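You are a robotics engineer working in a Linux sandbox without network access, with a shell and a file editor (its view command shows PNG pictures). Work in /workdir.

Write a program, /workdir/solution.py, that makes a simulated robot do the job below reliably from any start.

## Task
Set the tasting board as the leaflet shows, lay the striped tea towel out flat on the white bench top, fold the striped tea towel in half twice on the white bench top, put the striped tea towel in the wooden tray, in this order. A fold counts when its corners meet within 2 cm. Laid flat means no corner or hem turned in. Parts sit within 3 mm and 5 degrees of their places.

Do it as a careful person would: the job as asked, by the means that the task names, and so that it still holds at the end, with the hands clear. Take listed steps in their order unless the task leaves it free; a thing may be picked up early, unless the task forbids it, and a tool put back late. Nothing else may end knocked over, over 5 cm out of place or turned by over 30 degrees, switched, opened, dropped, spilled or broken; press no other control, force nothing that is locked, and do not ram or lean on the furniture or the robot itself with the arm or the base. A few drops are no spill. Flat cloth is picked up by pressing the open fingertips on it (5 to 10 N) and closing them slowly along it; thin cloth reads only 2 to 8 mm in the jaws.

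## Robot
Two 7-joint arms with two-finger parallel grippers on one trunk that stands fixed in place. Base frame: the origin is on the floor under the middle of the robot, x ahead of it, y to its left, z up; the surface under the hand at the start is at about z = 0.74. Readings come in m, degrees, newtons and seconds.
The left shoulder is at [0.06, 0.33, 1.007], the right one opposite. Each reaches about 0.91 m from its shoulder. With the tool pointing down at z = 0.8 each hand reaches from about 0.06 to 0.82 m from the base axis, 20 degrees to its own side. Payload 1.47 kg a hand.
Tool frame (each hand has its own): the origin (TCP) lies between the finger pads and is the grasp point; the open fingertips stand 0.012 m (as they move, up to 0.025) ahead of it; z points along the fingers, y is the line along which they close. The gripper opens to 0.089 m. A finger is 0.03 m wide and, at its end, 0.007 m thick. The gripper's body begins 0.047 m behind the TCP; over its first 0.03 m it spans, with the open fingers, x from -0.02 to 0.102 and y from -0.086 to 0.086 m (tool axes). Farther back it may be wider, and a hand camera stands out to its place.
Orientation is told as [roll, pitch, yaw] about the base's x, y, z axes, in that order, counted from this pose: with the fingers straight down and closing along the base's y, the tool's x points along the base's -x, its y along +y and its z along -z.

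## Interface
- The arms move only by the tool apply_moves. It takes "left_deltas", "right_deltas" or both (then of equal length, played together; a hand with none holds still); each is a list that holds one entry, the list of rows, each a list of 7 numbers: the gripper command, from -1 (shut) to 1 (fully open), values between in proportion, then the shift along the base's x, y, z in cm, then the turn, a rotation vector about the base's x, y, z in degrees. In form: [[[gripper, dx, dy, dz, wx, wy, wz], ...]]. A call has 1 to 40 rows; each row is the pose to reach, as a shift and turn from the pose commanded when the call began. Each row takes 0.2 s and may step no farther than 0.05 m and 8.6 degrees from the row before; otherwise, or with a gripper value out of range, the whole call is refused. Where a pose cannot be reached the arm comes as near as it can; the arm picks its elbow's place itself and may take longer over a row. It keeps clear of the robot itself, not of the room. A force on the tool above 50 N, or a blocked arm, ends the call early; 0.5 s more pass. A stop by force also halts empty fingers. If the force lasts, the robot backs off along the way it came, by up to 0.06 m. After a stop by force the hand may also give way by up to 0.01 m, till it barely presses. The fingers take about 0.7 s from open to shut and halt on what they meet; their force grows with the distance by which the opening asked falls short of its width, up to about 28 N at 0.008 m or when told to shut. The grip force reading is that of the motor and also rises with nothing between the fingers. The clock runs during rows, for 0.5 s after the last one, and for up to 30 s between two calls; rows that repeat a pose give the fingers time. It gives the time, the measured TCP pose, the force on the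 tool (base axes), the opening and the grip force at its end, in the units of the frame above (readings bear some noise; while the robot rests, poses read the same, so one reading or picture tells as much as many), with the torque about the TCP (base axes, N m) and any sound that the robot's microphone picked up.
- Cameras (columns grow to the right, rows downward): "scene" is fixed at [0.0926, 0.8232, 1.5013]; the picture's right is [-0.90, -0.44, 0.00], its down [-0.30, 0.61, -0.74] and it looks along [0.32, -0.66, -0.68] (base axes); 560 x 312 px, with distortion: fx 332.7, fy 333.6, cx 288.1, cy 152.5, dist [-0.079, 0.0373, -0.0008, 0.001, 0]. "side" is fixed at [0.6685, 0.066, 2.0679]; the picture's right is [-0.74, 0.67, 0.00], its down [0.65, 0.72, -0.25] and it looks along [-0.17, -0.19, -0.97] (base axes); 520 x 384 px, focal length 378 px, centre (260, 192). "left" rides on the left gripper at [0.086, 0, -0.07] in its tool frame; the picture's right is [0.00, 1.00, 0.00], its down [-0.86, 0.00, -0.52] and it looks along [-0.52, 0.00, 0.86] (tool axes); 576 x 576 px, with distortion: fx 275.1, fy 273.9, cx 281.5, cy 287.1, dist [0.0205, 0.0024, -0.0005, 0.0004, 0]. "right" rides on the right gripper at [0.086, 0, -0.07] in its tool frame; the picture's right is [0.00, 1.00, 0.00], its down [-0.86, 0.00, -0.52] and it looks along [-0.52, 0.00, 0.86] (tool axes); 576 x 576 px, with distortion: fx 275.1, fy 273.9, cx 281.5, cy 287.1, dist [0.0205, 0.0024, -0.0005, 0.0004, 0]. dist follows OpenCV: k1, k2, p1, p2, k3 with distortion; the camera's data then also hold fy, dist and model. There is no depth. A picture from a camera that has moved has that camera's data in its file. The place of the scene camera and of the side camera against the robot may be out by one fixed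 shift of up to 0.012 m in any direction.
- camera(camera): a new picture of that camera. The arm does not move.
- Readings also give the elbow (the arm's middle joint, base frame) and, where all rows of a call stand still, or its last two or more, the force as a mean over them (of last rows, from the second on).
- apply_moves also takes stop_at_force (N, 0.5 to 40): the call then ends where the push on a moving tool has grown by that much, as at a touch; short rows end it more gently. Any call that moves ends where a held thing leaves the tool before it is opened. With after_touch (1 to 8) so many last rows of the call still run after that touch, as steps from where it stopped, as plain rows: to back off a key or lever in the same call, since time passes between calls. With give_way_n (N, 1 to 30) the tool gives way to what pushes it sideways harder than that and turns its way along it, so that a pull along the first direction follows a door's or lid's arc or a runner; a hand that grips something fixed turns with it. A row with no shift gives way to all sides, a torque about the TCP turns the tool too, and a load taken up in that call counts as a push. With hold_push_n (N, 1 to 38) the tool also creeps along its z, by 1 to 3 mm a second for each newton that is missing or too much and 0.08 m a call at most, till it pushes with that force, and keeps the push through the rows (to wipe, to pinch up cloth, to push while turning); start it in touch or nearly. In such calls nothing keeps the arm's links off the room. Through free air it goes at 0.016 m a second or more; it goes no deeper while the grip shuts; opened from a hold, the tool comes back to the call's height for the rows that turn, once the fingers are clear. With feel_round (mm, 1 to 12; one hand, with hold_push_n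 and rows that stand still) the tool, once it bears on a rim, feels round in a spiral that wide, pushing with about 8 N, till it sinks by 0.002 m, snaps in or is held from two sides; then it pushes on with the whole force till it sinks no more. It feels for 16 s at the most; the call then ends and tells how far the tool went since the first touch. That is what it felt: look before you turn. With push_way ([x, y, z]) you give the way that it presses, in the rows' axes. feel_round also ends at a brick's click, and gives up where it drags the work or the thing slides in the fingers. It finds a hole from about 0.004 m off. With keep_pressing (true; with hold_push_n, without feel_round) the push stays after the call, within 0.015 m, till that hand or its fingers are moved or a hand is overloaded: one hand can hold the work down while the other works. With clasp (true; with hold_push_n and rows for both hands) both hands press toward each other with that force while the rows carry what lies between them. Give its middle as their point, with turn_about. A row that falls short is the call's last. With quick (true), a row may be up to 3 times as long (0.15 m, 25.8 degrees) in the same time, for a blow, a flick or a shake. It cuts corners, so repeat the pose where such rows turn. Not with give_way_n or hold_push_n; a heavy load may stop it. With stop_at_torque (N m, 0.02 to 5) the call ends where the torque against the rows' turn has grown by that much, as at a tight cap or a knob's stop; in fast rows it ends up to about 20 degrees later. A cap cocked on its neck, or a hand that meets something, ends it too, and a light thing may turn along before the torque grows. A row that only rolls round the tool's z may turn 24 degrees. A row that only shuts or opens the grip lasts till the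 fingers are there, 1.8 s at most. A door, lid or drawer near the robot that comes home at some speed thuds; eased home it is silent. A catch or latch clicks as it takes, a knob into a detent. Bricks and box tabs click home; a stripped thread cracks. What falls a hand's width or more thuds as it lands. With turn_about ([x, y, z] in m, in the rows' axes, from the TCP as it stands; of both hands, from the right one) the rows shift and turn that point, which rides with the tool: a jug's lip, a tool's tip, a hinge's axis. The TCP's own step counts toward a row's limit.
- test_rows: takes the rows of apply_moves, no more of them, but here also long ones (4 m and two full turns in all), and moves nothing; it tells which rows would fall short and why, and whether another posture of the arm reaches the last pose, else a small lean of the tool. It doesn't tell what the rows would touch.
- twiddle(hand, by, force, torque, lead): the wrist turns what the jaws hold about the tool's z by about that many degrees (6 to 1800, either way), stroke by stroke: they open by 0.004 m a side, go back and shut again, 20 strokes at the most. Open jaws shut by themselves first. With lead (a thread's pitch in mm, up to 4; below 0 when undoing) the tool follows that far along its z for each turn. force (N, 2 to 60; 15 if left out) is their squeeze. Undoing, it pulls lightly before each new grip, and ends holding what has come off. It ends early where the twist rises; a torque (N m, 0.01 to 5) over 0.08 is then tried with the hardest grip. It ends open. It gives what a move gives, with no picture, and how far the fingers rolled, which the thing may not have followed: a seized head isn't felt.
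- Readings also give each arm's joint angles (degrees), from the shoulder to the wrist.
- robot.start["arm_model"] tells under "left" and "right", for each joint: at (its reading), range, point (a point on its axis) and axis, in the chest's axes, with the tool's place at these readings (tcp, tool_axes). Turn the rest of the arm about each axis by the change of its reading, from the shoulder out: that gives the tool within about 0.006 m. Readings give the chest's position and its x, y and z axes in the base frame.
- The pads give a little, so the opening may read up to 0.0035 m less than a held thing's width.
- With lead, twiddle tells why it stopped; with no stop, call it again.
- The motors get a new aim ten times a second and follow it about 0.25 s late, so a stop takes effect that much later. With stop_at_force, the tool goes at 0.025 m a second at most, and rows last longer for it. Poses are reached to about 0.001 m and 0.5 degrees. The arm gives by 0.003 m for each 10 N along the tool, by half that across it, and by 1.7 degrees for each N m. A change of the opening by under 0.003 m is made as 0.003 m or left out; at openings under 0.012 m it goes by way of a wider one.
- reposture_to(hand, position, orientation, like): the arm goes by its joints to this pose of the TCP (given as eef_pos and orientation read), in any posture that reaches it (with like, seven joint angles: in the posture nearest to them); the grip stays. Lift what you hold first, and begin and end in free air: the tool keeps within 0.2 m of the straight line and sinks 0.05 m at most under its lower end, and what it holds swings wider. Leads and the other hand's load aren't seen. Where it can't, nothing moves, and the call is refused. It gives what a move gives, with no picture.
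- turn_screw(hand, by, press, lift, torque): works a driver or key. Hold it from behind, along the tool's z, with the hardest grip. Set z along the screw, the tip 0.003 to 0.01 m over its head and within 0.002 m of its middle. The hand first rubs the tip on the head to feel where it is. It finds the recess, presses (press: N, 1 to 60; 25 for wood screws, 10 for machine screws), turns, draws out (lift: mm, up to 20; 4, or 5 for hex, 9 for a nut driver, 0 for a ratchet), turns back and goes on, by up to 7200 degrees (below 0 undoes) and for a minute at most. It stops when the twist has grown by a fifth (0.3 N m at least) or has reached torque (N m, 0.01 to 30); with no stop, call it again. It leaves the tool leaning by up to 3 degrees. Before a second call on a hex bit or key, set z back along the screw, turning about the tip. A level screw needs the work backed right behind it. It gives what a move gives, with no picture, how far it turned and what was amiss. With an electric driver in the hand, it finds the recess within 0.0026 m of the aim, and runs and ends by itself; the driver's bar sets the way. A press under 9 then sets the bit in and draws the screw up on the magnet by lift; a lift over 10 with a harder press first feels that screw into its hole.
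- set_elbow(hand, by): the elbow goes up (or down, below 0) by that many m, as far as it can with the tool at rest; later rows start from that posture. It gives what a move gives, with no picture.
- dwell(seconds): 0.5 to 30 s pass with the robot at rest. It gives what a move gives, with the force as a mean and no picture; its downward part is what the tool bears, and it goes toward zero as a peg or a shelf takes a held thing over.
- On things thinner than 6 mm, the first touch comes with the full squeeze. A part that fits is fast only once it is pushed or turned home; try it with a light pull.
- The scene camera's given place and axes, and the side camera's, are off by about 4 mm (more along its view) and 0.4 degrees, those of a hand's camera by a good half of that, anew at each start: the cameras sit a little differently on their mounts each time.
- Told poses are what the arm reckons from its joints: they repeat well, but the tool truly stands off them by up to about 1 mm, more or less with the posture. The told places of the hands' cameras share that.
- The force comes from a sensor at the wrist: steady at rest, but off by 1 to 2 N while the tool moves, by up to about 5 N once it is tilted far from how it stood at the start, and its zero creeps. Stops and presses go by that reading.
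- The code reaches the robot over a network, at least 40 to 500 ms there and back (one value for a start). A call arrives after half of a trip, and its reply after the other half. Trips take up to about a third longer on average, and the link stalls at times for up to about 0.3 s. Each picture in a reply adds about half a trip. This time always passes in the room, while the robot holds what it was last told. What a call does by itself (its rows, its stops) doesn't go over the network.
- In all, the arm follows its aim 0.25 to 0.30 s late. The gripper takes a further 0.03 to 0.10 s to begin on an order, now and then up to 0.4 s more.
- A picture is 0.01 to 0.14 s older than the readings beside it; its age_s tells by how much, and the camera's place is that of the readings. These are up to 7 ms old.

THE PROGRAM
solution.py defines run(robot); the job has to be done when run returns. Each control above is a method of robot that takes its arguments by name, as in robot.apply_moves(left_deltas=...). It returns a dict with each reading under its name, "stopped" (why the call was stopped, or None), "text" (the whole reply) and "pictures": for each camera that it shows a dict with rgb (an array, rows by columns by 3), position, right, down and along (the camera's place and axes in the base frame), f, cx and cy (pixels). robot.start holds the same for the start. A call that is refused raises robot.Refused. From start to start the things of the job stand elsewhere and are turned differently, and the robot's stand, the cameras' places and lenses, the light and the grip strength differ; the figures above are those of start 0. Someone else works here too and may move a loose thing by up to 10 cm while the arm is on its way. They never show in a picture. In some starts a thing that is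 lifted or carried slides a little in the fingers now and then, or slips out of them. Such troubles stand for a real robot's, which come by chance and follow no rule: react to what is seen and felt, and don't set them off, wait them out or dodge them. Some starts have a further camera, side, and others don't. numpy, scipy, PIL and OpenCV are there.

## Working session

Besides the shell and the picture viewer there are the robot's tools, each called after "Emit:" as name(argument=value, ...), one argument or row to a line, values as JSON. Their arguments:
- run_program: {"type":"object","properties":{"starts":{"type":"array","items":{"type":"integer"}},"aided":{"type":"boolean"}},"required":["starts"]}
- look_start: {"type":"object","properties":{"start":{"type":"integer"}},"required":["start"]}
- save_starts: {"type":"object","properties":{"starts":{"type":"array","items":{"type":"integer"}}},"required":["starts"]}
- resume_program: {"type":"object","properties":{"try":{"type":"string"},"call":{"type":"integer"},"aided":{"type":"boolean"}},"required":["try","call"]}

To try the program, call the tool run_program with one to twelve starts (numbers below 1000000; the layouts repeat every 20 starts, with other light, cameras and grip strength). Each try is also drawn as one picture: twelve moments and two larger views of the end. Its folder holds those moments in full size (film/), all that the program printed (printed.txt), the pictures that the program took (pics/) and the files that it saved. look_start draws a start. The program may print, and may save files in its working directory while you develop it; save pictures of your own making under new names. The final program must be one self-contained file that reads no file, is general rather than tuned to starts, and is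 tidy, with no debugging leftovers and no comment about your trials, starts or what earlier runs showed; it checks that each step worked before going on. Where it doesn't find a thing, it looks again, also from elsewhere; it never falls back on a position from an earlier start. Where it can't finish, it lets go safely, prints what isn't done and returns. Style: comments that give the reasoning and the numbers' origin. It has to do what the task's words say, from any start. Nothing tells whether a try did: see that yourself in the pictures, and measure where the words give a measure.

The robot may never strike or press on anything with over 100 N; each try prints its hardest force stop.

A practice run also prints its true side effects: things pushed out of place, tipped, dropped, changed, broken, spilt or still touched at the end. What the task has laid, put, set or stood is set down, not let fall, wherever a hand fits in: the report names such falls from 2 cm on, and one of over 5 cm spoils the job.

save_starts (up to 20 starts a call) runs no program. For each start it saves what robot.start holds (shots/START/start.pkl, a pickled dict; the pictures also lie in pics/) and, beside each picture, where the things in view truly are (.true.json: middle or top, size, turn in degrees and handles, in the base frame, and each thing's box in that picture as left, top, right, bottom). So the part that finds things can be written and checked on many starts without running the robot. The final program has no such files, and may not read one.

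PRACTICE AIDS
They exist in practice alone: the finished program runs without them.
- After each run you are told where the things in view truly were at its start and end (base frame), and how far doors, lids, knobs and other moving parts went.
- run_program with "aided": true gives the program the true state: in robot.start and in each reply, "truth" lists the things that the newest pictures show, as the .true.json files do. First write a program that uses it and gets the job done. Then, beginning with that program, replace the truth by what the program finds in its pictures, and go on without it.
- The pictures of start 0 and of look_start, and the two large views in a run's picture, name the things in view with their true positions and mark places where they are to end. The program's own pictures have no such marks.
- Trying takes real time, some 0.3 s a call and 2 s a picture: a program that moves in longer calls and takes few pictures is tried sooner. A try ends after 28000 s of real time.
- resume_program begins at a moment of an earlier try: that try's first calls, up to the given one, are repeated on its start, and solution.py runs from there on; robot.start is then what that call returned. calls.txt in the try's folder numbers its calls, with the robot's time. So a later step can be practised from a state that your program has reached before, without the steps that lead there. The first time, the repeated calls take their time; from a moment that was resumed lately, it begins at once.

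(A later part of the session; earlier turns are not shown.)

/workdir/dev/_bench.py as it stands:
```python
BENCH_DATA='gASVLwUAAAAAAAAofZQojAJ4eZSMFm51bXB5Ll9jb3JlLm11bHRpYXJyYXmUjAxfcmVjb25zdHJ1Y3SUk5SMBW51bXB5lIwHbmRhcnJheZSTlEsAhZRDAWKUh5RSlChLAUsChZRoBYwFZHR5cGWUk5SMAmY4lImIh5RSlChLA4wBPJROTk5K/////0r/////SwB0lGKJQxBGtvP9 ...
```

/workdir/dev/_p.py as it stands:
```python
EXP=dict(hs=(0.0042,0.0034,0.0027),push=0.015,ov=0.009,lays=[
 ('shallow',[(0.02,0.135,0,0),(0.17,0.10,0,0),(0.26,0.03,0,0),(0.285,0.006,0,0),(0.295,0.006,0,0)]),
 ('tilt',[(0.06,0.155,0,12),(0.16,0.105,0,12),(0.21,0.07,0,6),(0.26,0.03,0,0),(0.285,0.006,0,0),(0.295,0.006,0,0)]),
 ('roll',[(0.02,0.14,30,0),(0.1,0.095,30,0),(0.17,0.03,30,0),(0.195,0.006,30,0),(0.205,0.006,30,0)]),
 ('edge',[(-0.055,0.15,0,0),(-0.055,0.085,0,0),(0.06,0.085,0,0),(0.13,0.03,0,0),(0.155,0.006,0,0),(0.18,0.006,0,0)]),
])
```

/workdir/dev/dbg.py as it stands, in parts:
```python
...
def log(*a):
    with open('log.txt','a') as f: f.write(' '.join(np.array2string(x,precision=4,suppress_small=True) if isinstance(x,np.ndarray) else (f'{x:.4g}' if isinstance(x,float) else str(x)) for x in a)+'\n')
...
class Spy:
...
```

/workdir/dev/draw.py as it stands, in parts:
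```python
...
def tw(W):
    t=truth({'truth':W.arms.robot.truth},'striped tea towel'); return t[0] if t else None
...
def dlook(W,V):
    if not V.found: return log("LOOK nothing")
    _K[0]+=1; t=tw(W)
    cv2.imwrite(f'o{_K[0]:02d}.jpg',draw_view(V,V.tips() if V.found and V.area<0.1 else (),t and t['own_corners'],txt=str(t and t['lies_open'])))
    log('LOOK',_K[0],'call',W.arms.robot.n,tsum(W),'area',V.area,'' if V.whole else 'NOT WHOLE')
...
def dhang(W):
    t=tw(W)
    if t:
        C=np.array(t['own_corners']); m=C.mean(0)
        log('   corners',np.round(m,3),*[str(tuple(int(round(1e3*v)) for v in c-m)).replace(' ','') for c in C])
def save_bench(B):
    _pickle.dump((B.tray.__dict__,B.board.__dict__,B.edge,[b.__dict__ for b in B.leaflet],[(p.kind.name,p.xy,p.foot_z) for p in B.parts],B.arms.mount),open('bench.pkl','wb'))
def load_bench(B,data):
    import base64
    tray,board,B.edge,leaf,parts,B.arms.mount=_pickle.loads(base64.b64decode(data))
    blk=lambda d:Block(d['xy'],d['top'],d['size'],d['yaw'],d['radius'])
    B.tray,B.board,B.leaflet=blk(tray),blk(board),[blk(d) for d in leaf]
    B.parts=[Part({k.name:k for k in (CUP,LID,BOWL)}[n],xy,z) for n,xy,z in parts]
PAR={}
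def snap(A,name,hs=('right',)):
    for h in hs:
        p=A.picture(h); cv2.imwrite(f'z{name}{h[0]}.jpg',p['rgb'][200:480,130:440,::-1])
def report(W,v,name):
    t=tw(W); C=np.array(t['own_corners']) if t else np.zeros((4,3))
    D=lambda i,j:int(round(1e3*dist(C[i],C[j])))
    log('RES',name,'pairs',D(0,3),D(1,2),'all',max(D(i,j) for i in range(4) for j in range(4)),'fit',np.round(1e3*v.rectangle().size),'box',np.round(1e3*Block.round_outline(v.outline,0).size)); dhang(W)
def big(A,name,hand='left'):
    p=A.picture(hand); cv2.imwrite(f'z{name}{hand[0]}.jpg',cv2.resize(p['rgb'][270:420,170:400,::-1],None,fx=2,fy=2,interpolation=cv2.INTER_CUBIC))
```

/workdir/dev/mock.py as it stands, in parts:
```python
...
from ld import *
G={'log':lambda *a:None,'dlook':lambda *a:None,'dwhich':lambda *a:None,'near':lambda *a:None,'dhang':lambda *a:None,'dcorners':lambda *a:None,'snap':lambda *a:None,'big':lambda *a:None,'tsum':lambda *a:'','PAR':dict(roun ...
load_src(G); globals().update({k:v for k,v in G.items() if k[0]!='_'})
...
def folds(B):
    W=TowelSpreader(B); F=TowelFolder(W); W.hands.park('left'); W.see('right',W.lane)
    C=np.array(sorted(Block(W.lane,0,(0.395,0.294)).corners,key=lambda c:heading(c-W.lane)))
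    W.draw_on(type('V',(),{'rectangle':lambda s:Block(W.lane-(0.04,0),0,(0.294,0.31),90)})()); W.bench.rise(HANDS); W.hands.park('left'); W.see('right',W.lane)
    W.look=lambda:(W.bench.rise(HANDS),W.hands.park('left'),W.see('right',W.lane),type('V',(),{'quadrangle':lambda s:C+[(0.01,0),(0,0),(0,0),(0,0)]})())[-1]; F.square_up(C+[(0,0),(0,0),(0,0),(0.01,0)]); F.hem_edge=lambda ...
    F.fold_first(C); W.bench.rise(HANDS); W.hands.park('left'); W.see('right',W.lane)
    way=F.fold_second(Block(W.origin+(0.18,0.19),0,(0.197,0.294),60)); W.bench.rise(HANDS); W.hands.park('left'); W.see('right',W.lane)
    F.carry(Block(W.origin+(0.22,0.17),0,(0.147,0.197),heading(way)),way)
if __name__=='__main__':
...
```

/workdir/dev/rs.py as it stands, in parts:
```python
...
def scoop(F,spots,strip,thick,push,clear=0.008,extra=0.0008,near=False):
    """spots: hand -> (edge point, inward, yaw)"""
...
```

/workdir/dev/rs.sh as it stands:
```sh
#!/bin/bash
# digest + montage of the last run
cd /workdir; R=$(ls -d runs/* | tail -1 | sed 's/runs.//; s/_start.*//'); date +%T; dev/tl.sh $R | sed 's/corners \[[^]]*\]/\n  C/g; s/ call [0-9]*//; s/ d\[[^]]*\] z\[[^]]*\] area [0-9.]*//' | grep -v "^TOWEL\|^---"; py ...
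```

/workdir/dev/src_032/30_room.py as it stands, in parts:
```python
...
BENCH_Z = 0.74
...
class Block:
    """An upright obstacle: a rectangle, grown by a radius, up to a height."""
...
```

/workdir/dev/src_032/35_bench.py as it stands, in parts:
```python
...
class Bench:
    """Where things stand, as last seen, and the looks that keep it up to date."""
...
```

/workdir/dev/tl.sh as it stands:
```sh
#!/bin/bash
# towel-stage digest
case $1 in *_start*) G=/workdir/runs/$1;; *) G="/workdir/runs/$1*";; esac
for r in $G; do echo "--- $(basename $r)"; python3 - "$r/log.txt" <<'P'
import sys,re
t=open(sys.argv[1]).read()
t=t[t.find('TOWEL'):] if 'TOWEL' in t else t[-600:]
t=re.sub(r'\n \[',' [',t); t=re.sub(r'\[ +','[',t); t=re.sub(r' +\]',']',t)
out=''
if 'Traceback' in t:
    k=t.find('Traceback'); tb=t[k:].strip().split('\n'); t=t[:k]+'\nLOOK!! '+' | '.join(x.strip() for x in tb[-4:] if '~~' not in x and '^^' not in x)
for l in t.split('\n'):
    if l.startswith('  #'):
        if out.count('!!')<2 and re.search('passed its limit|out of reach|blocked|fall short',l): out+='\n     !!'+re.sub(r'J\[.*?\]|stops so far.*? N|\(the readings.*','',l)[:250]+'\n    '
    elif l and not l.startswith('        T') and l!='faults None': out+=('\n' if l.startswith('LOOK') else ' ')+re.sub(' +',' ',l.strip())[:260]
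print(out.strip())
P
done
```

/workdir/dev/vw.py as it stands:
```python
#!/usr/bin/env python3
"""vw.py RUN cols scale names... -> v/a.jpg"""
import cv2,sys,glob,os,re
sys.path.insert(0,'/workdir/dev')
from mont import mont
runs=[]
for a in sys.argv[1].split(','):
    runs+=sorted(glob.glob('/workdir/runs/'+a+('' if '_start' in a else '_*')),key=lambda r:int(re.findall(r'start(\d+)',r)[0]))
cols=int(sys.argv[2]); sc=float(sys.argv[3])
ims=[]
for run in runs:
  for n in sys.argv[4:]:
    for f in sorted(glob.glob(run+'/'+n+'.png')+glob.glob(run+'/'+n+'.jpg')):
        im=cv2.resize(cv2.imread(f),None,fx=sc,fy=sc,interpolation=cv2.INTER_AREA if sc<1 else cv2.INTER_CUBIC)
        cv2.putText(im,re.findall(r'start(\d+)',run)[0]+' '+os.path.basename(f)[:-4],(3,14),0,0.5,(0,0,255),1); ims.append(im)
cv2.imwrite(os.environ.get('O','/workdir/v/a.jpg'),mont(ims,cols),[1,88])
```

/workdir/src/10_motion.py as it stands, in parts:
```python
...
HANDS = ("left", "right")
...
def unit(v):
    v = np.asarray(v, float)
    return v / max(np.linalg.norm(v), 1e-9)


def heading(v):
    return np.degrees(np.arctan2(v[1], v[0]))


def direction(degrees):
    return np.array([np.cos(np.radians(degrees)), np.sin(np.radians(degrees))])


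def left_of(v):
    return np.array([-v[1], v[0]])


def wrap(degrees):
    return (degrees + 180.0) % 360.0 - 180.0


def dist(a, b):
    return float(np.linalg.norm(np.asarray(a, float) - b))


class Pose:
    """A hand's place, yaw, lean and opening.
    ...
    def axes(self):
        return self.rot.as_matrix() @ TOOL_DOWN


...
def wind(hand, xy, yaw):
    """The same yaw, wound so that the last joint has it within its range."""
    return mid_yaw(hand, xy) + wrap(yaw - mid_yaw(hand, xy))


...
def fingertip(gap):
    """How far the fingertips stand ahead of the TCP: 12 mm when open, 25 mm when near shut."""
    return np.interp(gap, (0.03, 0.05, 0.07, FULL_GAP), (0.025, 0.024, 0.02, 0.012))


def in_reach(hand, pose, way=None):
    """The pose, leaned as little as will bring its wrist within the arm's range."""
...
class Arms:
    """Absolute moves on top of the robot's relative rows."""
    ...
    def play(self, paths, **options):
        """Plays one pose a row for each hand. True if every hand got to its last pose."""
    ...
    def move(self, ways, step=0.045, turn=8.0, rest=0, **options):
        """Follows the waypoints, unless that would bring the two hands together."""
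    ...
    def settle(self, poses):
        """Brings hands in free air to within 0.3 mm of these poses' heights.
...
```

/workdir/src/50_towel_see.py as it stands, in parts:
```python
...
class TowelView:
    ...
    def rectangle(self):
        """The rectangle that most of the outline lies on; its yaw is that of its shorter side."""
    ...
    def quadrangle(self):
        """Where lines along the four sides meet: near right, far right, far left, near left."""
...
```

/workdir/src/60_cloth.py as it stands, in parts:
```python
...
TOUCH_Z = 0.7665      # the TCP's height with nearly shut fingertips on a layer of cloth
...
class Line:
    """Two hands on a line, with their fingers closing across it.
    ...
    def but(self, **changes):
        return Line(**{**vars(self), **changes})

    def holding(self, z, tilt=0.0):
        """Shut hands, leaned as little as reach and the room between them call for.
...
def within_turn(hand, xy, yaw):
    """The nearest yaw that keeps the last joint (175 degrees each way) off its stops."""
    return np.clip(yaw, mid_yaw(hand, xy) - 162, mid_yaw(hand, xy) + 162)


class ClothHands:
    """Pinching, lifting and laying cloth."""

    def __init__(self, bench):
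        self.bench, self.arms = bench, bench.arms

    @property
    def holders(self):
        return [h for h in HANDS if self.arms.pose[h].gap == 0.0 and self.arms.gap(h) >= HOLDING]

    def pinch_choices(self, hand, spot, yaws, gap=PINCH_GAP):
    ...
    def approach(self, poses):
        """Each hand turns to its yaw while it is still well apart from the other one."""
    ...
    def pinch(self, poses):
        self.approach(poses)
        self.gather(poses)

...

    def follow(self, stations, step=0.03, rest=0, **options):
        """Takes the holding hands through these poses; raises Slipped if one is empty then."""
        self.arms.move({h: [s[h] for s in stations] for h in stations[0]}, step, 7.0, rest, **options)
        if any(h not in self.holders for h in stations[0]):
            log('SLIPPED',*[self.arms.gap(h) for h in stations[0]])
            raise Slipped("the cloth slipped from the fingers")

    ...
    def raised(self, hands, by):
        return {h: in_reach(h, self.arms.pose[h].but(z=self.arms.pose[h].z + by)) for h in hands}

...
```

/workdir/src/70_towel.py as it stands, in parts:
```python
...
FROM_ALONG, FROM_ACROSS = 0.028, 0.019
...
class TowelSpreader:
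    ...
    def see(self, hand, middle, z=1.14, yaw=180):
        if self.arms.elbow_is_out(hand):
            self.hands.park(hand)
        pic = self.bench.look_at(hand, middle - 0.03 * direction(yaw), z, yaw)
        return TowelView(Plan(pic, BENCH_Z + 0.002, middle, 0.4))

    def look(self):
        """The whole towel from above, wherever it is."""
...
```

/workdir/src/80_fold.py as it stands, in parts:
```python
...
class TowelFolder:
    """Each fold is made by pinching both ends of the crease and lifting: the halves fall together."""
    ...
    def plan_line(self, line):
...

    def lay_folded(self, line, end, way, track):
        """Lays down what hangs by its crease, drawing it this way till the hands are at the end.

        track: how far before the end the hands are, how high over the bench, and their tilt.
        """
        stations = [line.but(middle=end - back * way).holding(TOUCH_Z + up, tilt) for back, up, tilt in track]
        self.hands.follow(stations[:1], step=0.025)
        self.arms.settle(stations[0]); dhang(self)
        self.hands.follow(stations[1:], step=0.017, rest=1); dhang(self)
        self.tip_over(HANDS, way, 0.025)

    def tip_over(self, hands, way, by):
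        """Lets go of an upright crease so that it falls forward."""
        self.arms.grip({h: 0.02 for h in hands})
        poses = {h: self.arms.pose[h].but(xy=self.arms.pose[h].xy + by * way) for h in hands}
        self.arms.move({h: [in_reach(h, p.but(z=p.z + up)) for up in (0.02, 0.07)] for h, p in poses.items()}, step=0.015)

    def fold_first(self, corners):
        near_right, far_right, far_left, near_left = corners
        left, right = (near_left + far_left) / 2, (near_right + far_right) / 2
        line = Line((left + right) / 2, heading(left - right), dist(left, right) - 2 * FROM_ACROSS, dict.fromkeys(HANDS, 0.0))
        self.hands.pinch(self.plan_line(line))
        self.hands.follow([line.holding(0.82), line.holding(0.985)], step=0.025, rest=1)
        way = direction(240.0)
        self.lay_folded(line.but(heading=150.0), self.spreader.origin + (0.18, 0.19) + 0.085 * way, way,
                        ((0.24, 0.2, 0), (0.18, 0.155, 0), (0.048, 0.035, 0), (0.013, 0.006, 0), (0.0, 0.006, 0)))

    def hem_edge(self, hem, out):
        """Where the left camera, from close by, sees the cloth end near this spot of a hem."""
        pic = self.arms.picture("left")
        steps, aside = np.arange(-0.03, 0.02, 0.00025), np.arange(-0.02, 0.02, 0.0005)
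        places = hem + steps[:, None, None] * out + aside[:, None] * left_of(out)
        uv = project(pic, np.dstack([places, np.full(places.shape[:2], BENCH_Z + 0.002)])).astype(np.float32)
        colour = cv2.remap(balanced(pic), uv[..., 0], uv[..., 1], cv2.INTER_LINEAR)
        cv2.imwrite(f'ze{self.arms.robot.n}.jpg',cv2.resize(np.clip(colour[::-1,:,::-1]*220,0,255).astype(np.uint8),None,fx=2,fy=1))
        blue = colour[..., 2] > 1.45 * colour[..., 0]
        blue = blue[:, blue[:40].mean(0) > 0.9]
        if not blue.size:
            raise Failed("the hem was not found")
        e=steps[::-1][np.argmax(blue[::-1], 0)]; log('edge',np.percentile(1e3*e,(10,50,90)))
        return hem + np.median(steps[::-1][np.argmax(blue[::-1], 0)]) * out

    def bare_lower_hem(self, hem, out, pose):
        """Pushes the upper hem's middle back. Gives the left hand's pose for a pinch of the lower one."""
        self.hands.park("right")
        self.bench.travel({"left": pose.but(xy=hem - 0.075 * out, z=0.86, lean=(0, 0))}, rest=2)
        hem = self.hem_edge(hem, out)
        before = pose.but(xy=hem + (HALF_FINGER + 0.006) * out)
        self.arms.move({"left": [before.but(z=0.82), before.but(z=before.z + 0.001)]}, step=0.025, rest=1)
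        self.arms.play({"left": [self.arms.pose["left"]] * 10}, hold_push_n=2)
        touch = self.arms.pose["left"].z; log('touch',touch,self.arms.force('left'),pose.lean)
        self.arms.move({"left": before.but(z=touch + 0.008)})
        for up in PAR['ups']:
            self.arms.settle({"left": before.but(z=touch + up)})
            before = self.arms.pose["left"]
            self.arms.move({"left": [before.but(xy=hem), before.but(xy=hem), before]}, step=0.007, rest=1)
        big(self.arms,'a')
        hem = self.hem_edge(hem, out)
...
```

```bash
cd /workdir && dev/rs.sh 6 0.5 'z?l' 'o02' 'z?r'
```

```text
15:10:52
LOOK 1 open 0.51 top 0.755 RES f1 pairs 6 8 all 296 fit [196. 292.] box [200. 296.] 
  C (-126,76,1) (129,-71,4) (127,-77,-1) (-128,72,-3)
LOOK before (0,-6,5) (-1,0,10) (-295,1,7) (-295,-4,3) down -0.1 9.86 0.244 -0.2 11.19 0.33 stop 0.02 0.02
     !!  #8 520.2s/35 apply {'hold_push_n': 12} l n9 [0.427, -0.0152, 0.7665] [16.1, 0.0, -120.1] F[-6.7, 4.3, 10.5] g0.0096/1.7  r n9 [0.3433, -0.1487, 0.7667] [-13.5, 0.1, 78.5] F[-7.5, -1.1, 12.2] g0.0087/2.2  right hand out of reach, approached as far a
     scooped 0.0096 0.0087
LOOK shut (0,-6,5) (-1,0,10) (-272,0,7) (-271,-5,5)
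LOOK top (0,-6,5) (-1,0,10) (-149,5,101) (-151,-3,103) 0.0032 0.0029
LOOK end (0,-6,5) (-2,1,9) (-23,2,17) (-25,-5,19)
LOOK open (1,-6,3) (1,1,6) (13,-4,17) (-6,-10,9)
LOOK off (1,-6,3) (1,1,6) (14,-4,17) (-6,-10,9)
LOOK 2 open 0.27 top 0.765 RES f2 pairs 22 7 all 22 fit [152. 195.] box [156. 199.] 
  C (10,-5,8) (1,6,-3) (-2,0,-6) (-10,0,0)
```

```bash
cd /workdir && grep "#8 " runs/055_start8/log.txt | cut -c220-700
```

```text
2.2] g0.0087/2.2 J[2, -1, 28, 161, -41, 12, 172] right hand out of reach, approached as far as the arm can: row 6 (row 6: joint 7 at its end (1 is at the shoulder); short by 0.0 m and 2.0 degrees) 
```

View /workdir/v/a.jpg

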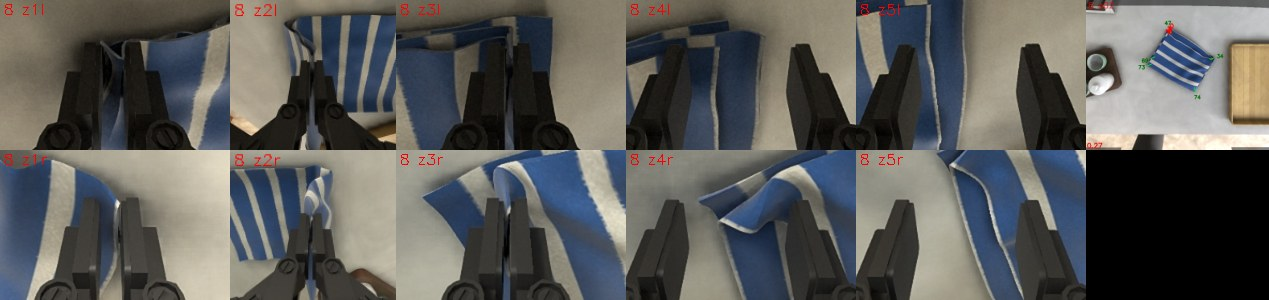

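```bash
cd /workdir && mkdir -p dev/src_049 && cp src/*.py dev/src_049/ && python3 - <<'E'
s=open('src/60_cloth.py').read()
s=s.replace('''class ClothHands:
    """Pinching, lifting and laying cloth."""
''','''def scooping(pin, inward, yaw, gap, thick):
    """The inner fingertip on a pile of cloth at the pin; the outer one (7 mm) on the bench."""
    roll, tip = np.arcsin(thick / (max(gap, 0.01) + 0.007)), fingertip(gap)
    return Pose(pin - (tip * np.sin(roll) + gap / 2 * np.cos(roll)) * inward,
                BENCH_Z - 0.001 + thick + tip * np.cos(roll) - gap / 2 * np.sin(roll),
                yaw, np.degrees(roll) * inward, gap)


class ClothHands:
    """Pinching, lifting and laying cloth."""
''')
s=s.replace('''    def follow(self''','''    def scoop(self, hand, pin, inward, yaw, gap, thick, floor=0.0):
        """One fingertip holds a pile down, while the other pushes its edge up into the jaws.

        A pinch from above takes the lower layers only by chance; this takes them all.
        """
        first = scooping(pin, inward, yaw, gap, thick)
        self.approach({hand: first.but(z=first.z + floor - 0.006)})
        self.arms.play({hand: [self.arms.pose[hand]] * 8}, hold_push_n=PAR['push'])
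        down = self.arms.pose[hand]; log('down',round(1e3*(down.z-first.z),1))
        gaps = np.linspace(gap, 0.008, int((gap - 0.008) / 0.0045) + 1)
        rows = [scooping(pin, inward, yaw, g, thick + min(0.0008, 0.0002 * k)) for k, g in enumerate(gaps)]
        rows += [rows[-1].but(xy=rows[-1].xy + 0.002 * inward)] * 3
        # The arm follows a row later than the fingers do.
        rows = [p.but(xy=p.xy - first.xy + down.xy, z=p.z - first.z + down.z, gap=g)
                for p, g in zip(rows, [gap, *gaps, 0.0, 0.0])]
        for _ in range(4):
            if self.arms.play({hand: rows}, hold_push_n=PAR['push']):
                break
            # As the cloth buckles, the robot may take it for lost and stop.
            gap = self.arms.gap(hand); log('stop',gap)
            rows = [p for p in rows if p.gap < gap]
            rows = [self.arms.pose[hand].but(z=rows[0].z - 0.001, gap=gap - 0.0005)] * 3 + rows
        log('scooped',self.arms.gap(hand))

    def follow(self''')
open('src/60_cloth.py','w').write(s)

s=open('src/80_fold.py').read()
a=s.index("    def fold_first(")
s=s[:a]+'''    def fold_first(self, corners):
        near_right, far_right, far_left, near_left = corners
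        left, right = (near_left + far_left) / 2, (near_right + far_right) / 2
        line = Line((left + right) / 2, heading(left - right), dist(left, right) - 2 * FROM_ACROSS, dict.fromkeys(HANDS, 0.0))
        self.hands.pinch(self.plan_line(line))
        self.hands.follow([line.holding(0.82), line.holding(0.985)], step=0.025, rest=1)
        way, origin = direction(60.0), self.spreader.origin
        end = origin + (max(0.2, 0.5 - origin[0]), 0.2) + 0.085 * way
        stations = [line.but(middle=end - back * way, heading=turn).holding(TOUCH_Z + up)
                    for back, up, turn in ((0.22, 0.2, 145), (0.17, 0.155, 150), (0.048, 0.035, 150), (0.013, 0.006, 150), (0.0, 0.006, 150))]
        self.hands.follow(stations[:1], step=0.025)
        self.arms.settle(stations[0]); dhang(self)
        self.hands.follow(stations[1:], step=0.017, rest=1); dhang(self)
        self.tip_over(HANDS, way, 0.025)

    def fold_second(self, shape):
        out = shape.axes[0] * -np.sign(shape.axes[0, 1])
        way = left_of(out)
        strip = PAR['strip']
        inset = strip / np.sqrt(2)
        reach, half = shape.size[1] / 2 - inset, shape.size[0] / 2 - inset
        sides = {"left": -1, "right": 1}
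        yaws = {"left": heading(out) % 360 - 45, "right": heading(out) % 360 - 135}
        rel=frame(self,shape.xy+shape.size[1]/2*way+shape.size[0]/2*out,way,out); rel('before')
        for h in HANDS:
            self.hands.scoop(h, shape.xy - reach * way + sides[h] * half * out, unit(way - sides[h] * out), yaws[h], strip + 0.01, 0.0035)
        rel('shut'); big(self.arms,'1'); big(self.arms,'1','right')
        def at(angle, up):
            c, s = direction(angle)
            xy = {h: shape.xy - (reach + PAR['over'] * angle / 180) * c * way + sides[h] * half * out for h in HANDS}
            return {h: in_reach(h, Pose(xy[h], TOUCH_Z + up + 0.8 * reach * s, within_turn(h, xy[h], yaws[h] - sides[h] * 45 * (1 - c)), gap=0.0)) for h in HANDS}
        self.hands.follow([at(a, 0.004) for a in (20, 45, 70, 90)], step=0.02); rel('top'); log(self.arms.gap('left'),self.arms.gap('right')); snap(self.arms,'2',HANDS)
        self.hands.follow([at(a, 0.012) for a in (110, 135, 160, 180)], step=0.015, rest=1); rel('end'); big(self.arms,'3'); big(self.arms,'3','right')
        self.unroll({h: unit(way + sides[h] * out) for h in HANDS}); rel('off'); big(self.arms,'5'); big(self.arms,'5','right')
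        return way

    def unroll(self, ways):
        """Lets go of scooped edges; the finger ahead makes room for them to spring flat."""
        poses = {h: self.arms.pose[h] for h in ways}
        self.arms.play({h: [in_reach(h, p.but(gap=gap, xy=p.xy + gap / 2 * ways[h])) for gap in (0.015, 0.03, 0.045, 0.045)]
                        for h, p in poses.items()})
        self.arms.move(self.hands.raised(ways, 0.04), step=0.02, rest=1)

    def carry(self, shape, way):
        """Takes the folded towel by its open edge, which lies this way, and draws it into the tray."""
        out = shape.axes[0] * np.sign(shape.axes[0] @ way)
        strip = PAR['strip3']
        pin = shape.xy + (shape.size[0] / 2 - strip) * out
        rel=frame(self,None,out,-left_of(out)); rel('before')
        self.hands.scoop("right", pin, -out, wind("right", pin, heading(out) - 90.0), strip + 0.01, 0.007); rel('shut'); big(self.arms,'6','right')
        pose = self.arms.pose["right"].but(lean=(0, 0), xy=pin)
        tray = self.bench.tray
        across = tray.axes[0] * -np.sign(tray.axes[0, 1])
        yaw = pose.yaw + wrap(heading(across) - heading(out))
        end = tray.xy + (0.072 - strip) * across
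        at = lambda back, up: {"right": in_reach("right", Pose(end - back * across, TOUCH_Z + up, yaw, gap=0.0))}
        up = PAR['high']
        self.hands.follow([{"right": in_reach("right", pose.but(xy=pose.xy - 0.01 * out, z=TOUCH_Z + 0.05))},
                           {"right": in_reach("right", pose.but(xy=pose.xy - 0.04 * out, z=TOUCH_Z + up))}, at(0.25, up)], step=0.02)
        rel=frame(self,None,across,-left_of(across)); rel('lifted'); snap(self.arms,'7')
        self.hands.follow([at(0.13, up), at(0.08, 0.07), at(0.03, 0.035), at(0.008, 0.016), at(0.0, 0.016)], step=0.017, rest=1); rel('laid'); snap(self.arms,'8')
        self.unroll({"right": across}); rel('off')
'''
a=s.index("    def lay_folded("); b=s.index("    def tip_over(")
s=s[:a]+s[b:]
open('src/80_fold.py','w').write(s)
E
cat >> dev/draw.py <<'E'
def frame(W,o,u,v):
    R=np.array([[*u,0],[*v,0],[0,0,1]]).T
    def rel(name):
        t=tw(W)
        if not t: return
        C=np.array(t['own_corners']); c=np.append(C[:,:2].mean(0) if o is None else o,0.74)
        log('LOOK',name,*[str(tuple(int(round(x)) for x in 1e3*(q-c)@R)).replace(' ','') for q in C])
    return rel
E
cat > dev/r14.py <<'E'
def run(robot):
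    S=Spy(robot); A=Arms(S); B=Bench(A); load_bench(B,BENCH_DATA); save_bench(B); A.mount['right']=np.array([-0.001,0.0004,-0.0002,-0.0018,-0.0004,0.0004])
    PAR.update(push=12,strip=0.04,over=0.0,strip3=0.038,high=0.1); PAR.update(EXP)
    try:
        W=TowelSpreader(B); log('TOWEL call',S.n,'origin',W.origin,'mid',W.middle)
        F=TowelFolder(W); H=W.hands
        v=W.look()
        if v.area>0.08: F.fold_first(v.quadrangle()); v=W.look()
        if v.area>0.045:
            report(W,v,'f1'); way=F.fold_second(v.rectangle()); v=W.look()
        else: way=direction(-30)
        report(W,v,'f2')
        F.carry(v.rectangle(),way)
        v=W.see('right',B.tray.xy,1.05); dlook(W,v); report(W,v,'tray')
    except Exception as e:
        import traceback; log(traceback.format_exc())
E
echo "EXP={}" > dev/_p.py
python3 - <<'E'
s=open('/workdir/dev/mock.py').read()
s=s.replace("'tsum':lambda *a:'',","'tsum':lambda *a:'','frame':lambda *a:(lambda *b:None),").replace("high=float(os.environ.get('HIGH',0.15))","high=0.1,push=12,strip=0.04,over=0.0,strip3=0.038")
s=s.replace("Block(W.origin+(0.18,0.19),0,(0.197,0.294),60)","Block(c:=W.origin+(max(0.2,0.5-W.origin[0]),0.2),0,(0.197,0.294),60)").replace("Block(W.origin+(0.22,0.17),0,","Block(c+0.073*way,0,")
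open('/workdir/dev/mock.py','w').write(s)
E
python3 dev/mock.py 049 1 'folds(B)'; ./mk.sh dev/draw.py dev/_bench.py dev/_p.py dev/r14.py
```

```text
('hit left2 -0.002 0.2', '<module>/fold_second/unroll/play') 2
('hit left4 -0.007 0.2', '<module>/park/travel/move/play') 1
('hit left4 -0.015 0.2', '<module>/park/travel/move/play') 1
('hit right0', '<module>/carry/follow/move/play') 12
('hit right0', '<module>/carry/unroll/play') 12
('hit right0', '<module>/carry/unroll/move/play') 12
('hit left4 -0.008 0.2', '<module>/park/travel/move/play') 1
('hit left4 -0.016 0.2', '<module>/park/travel/move/play') 1
('hit left4 -0.002 0.2', '<module>/park/travel/move/play') 1
('hit right3 -0.013 0.2', '<module>/fold_first/follow/move/play') 1
('hit right3 -0.014 0.2', '<module>/fold_first/tip_over/grip/play') 1
('hit right3 -0.028 0.2', '<module>/fold_first/tip_over/move/play') 1
('hit right4 -0.020 0.2', '<module>/rise/move/play') 1
('hit right4 -0.020 0.2', '<module>/see/look_at/travel/move') 1
('hit left6 0.000 0.2', '<module>/fold_second/scoop/approach/move') 1
('hit left6 0.000 0.2', '<module>/fold_second/scoop/play') 1
('hit left6 -0.000 0.2', '<module>/fold_second/scoop/play') 1
('hit left6 0.003 0.2', '<module>/fold_second/follow/move/play') 1
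('hit left2 -0.008 0.2', '<module>/fold_second/follow/move/play') 1
('hit left2 -0.022 0.2', '<module>/fold_second/unroll/play') 1
('hit left3 -0.017 0.2', '<module>/fold_second/unroll/move/play') 1
('hit left3 -0.003 0.2', '<module>/rise/move/play') 1
('hit left4 -0.027 0.2', '<module>/park/travel/move/play') 2
('hit left4 0.000 0.2', '<module>/park/travel/move/play') 1
```

```bash
cd /workdir && ls && cat mk.sh && wc -l src/*.py dev/*.py && cat dev/r14.py dev/_p.py
```

```text
__pycache__
dev
mk.sh
pics
runs
shots
solution.py
src
start0
v
#!/bin/bash
cd /workdir; cat src/[1-8]*.py dev/dbg.py "$@" > solution.py; python3 -m py_compile solution.py
   274 src/10_motion.py
   131 src/20_camera.py
   216 src/30_room.py
   106 src/35_bench.py
   331 src/40_board.py
   112 src/50_towel_see.py
   203 src/60_cloth.py
   284 src/70_towel.py
   123 src/80_fold.py
     1 dev/_bench.py
     1 dev/_p.py
     8 dev/b1.py
     9 dev/b2.py
    87 dev/base0.py
    38 dev/dbg.py
    65 dev/draw.py
    11 dev/f1.py
    17 dev/f2.py
    23 dev/fa.py
    37 dev/kin.py
    11 dev/lay.py
    19 dev/ld.py
    75 dev/mock.py
     6 dev/mont.py
    14 dev/ov.py
    13 dev/pin.py
    13 dev/r1.py
    33 dev/r10.py
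    52 dev/r11.py
    21 dev/r12.py
    10 dev/r13.py
    16 dev/r14.py
    22 dev/r2.py
    38 dev/r3.py
    50 dev/r4.py
    20 dev/r5.py
    46 dev/r6.py
    28 dev/r7.py
    46 dev/r8.py
    64 dev/r9.py
    26 dev/rc.py
    43 dev/rs.py
    15 dev/t2.py
    18 dev/t3.py
    13 dev/t4.py
    41 dev/t5.py
    10 dev/t6.py
    21 dev/t_edge.py
    16 dev/t_m.py
    12 dev/t_q.py
    26 dev/t_room.py
    12 dev/t_sw.py
    11 dev/t_tips.py
    20 dev/t_tray.py
    22 dev/t_turn.py
    16 dev/vw.py
    12 dev/x1.py
     7 dev/x2.py
   115 dev/x3.py
   129 dev/x4.py
    44 dev/x5.py
    42 dev/x6.py
    27 dev/x7.py
    35 dev/x8.py
    68 dev/x_common.py
   114 dev/xc.py
    16 dev/zc.py
     5 dev/zl.py
  3610 total
def run(robot):
    S=Spy(robot); A=Arms(S); B=Bench(A); load_bench(B,BENCH_DATA); save_bench(B); A.mount['right']=np.array([-0.001,0.0004,-0.0002,-0.0018,-0.0004,0.0004])
    PAR.update(push=12,strip=0.04,over=0.0,strip3=0.038,high=0.1); PAR.update(EXP)
    try:
        W=TowelSpreader(B); log('TOWEL call',S.n,'origin',W.origin,'mid',W.middle)
        F=TowelFolder(W); H=W.hands
        v=W.look()
        if v.area>0.08: F.fold_first(v.quadrangle()); v=W.look()
        if v.area>0.045:
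            report(W,v,'f1'); way=F.fold_second(v.rectangle()); v=W.look()
        else: way=direction(-30)
        report(W,v,'f2')
        F.carry(v.rectangle(),way)
        v=W.see('right',B.tray.xy,1.05); dlook(W,v); report(W,v,'tray')
    except Exception as e:
        import traceback; log(traceback.format_exc())
EXP={}
```

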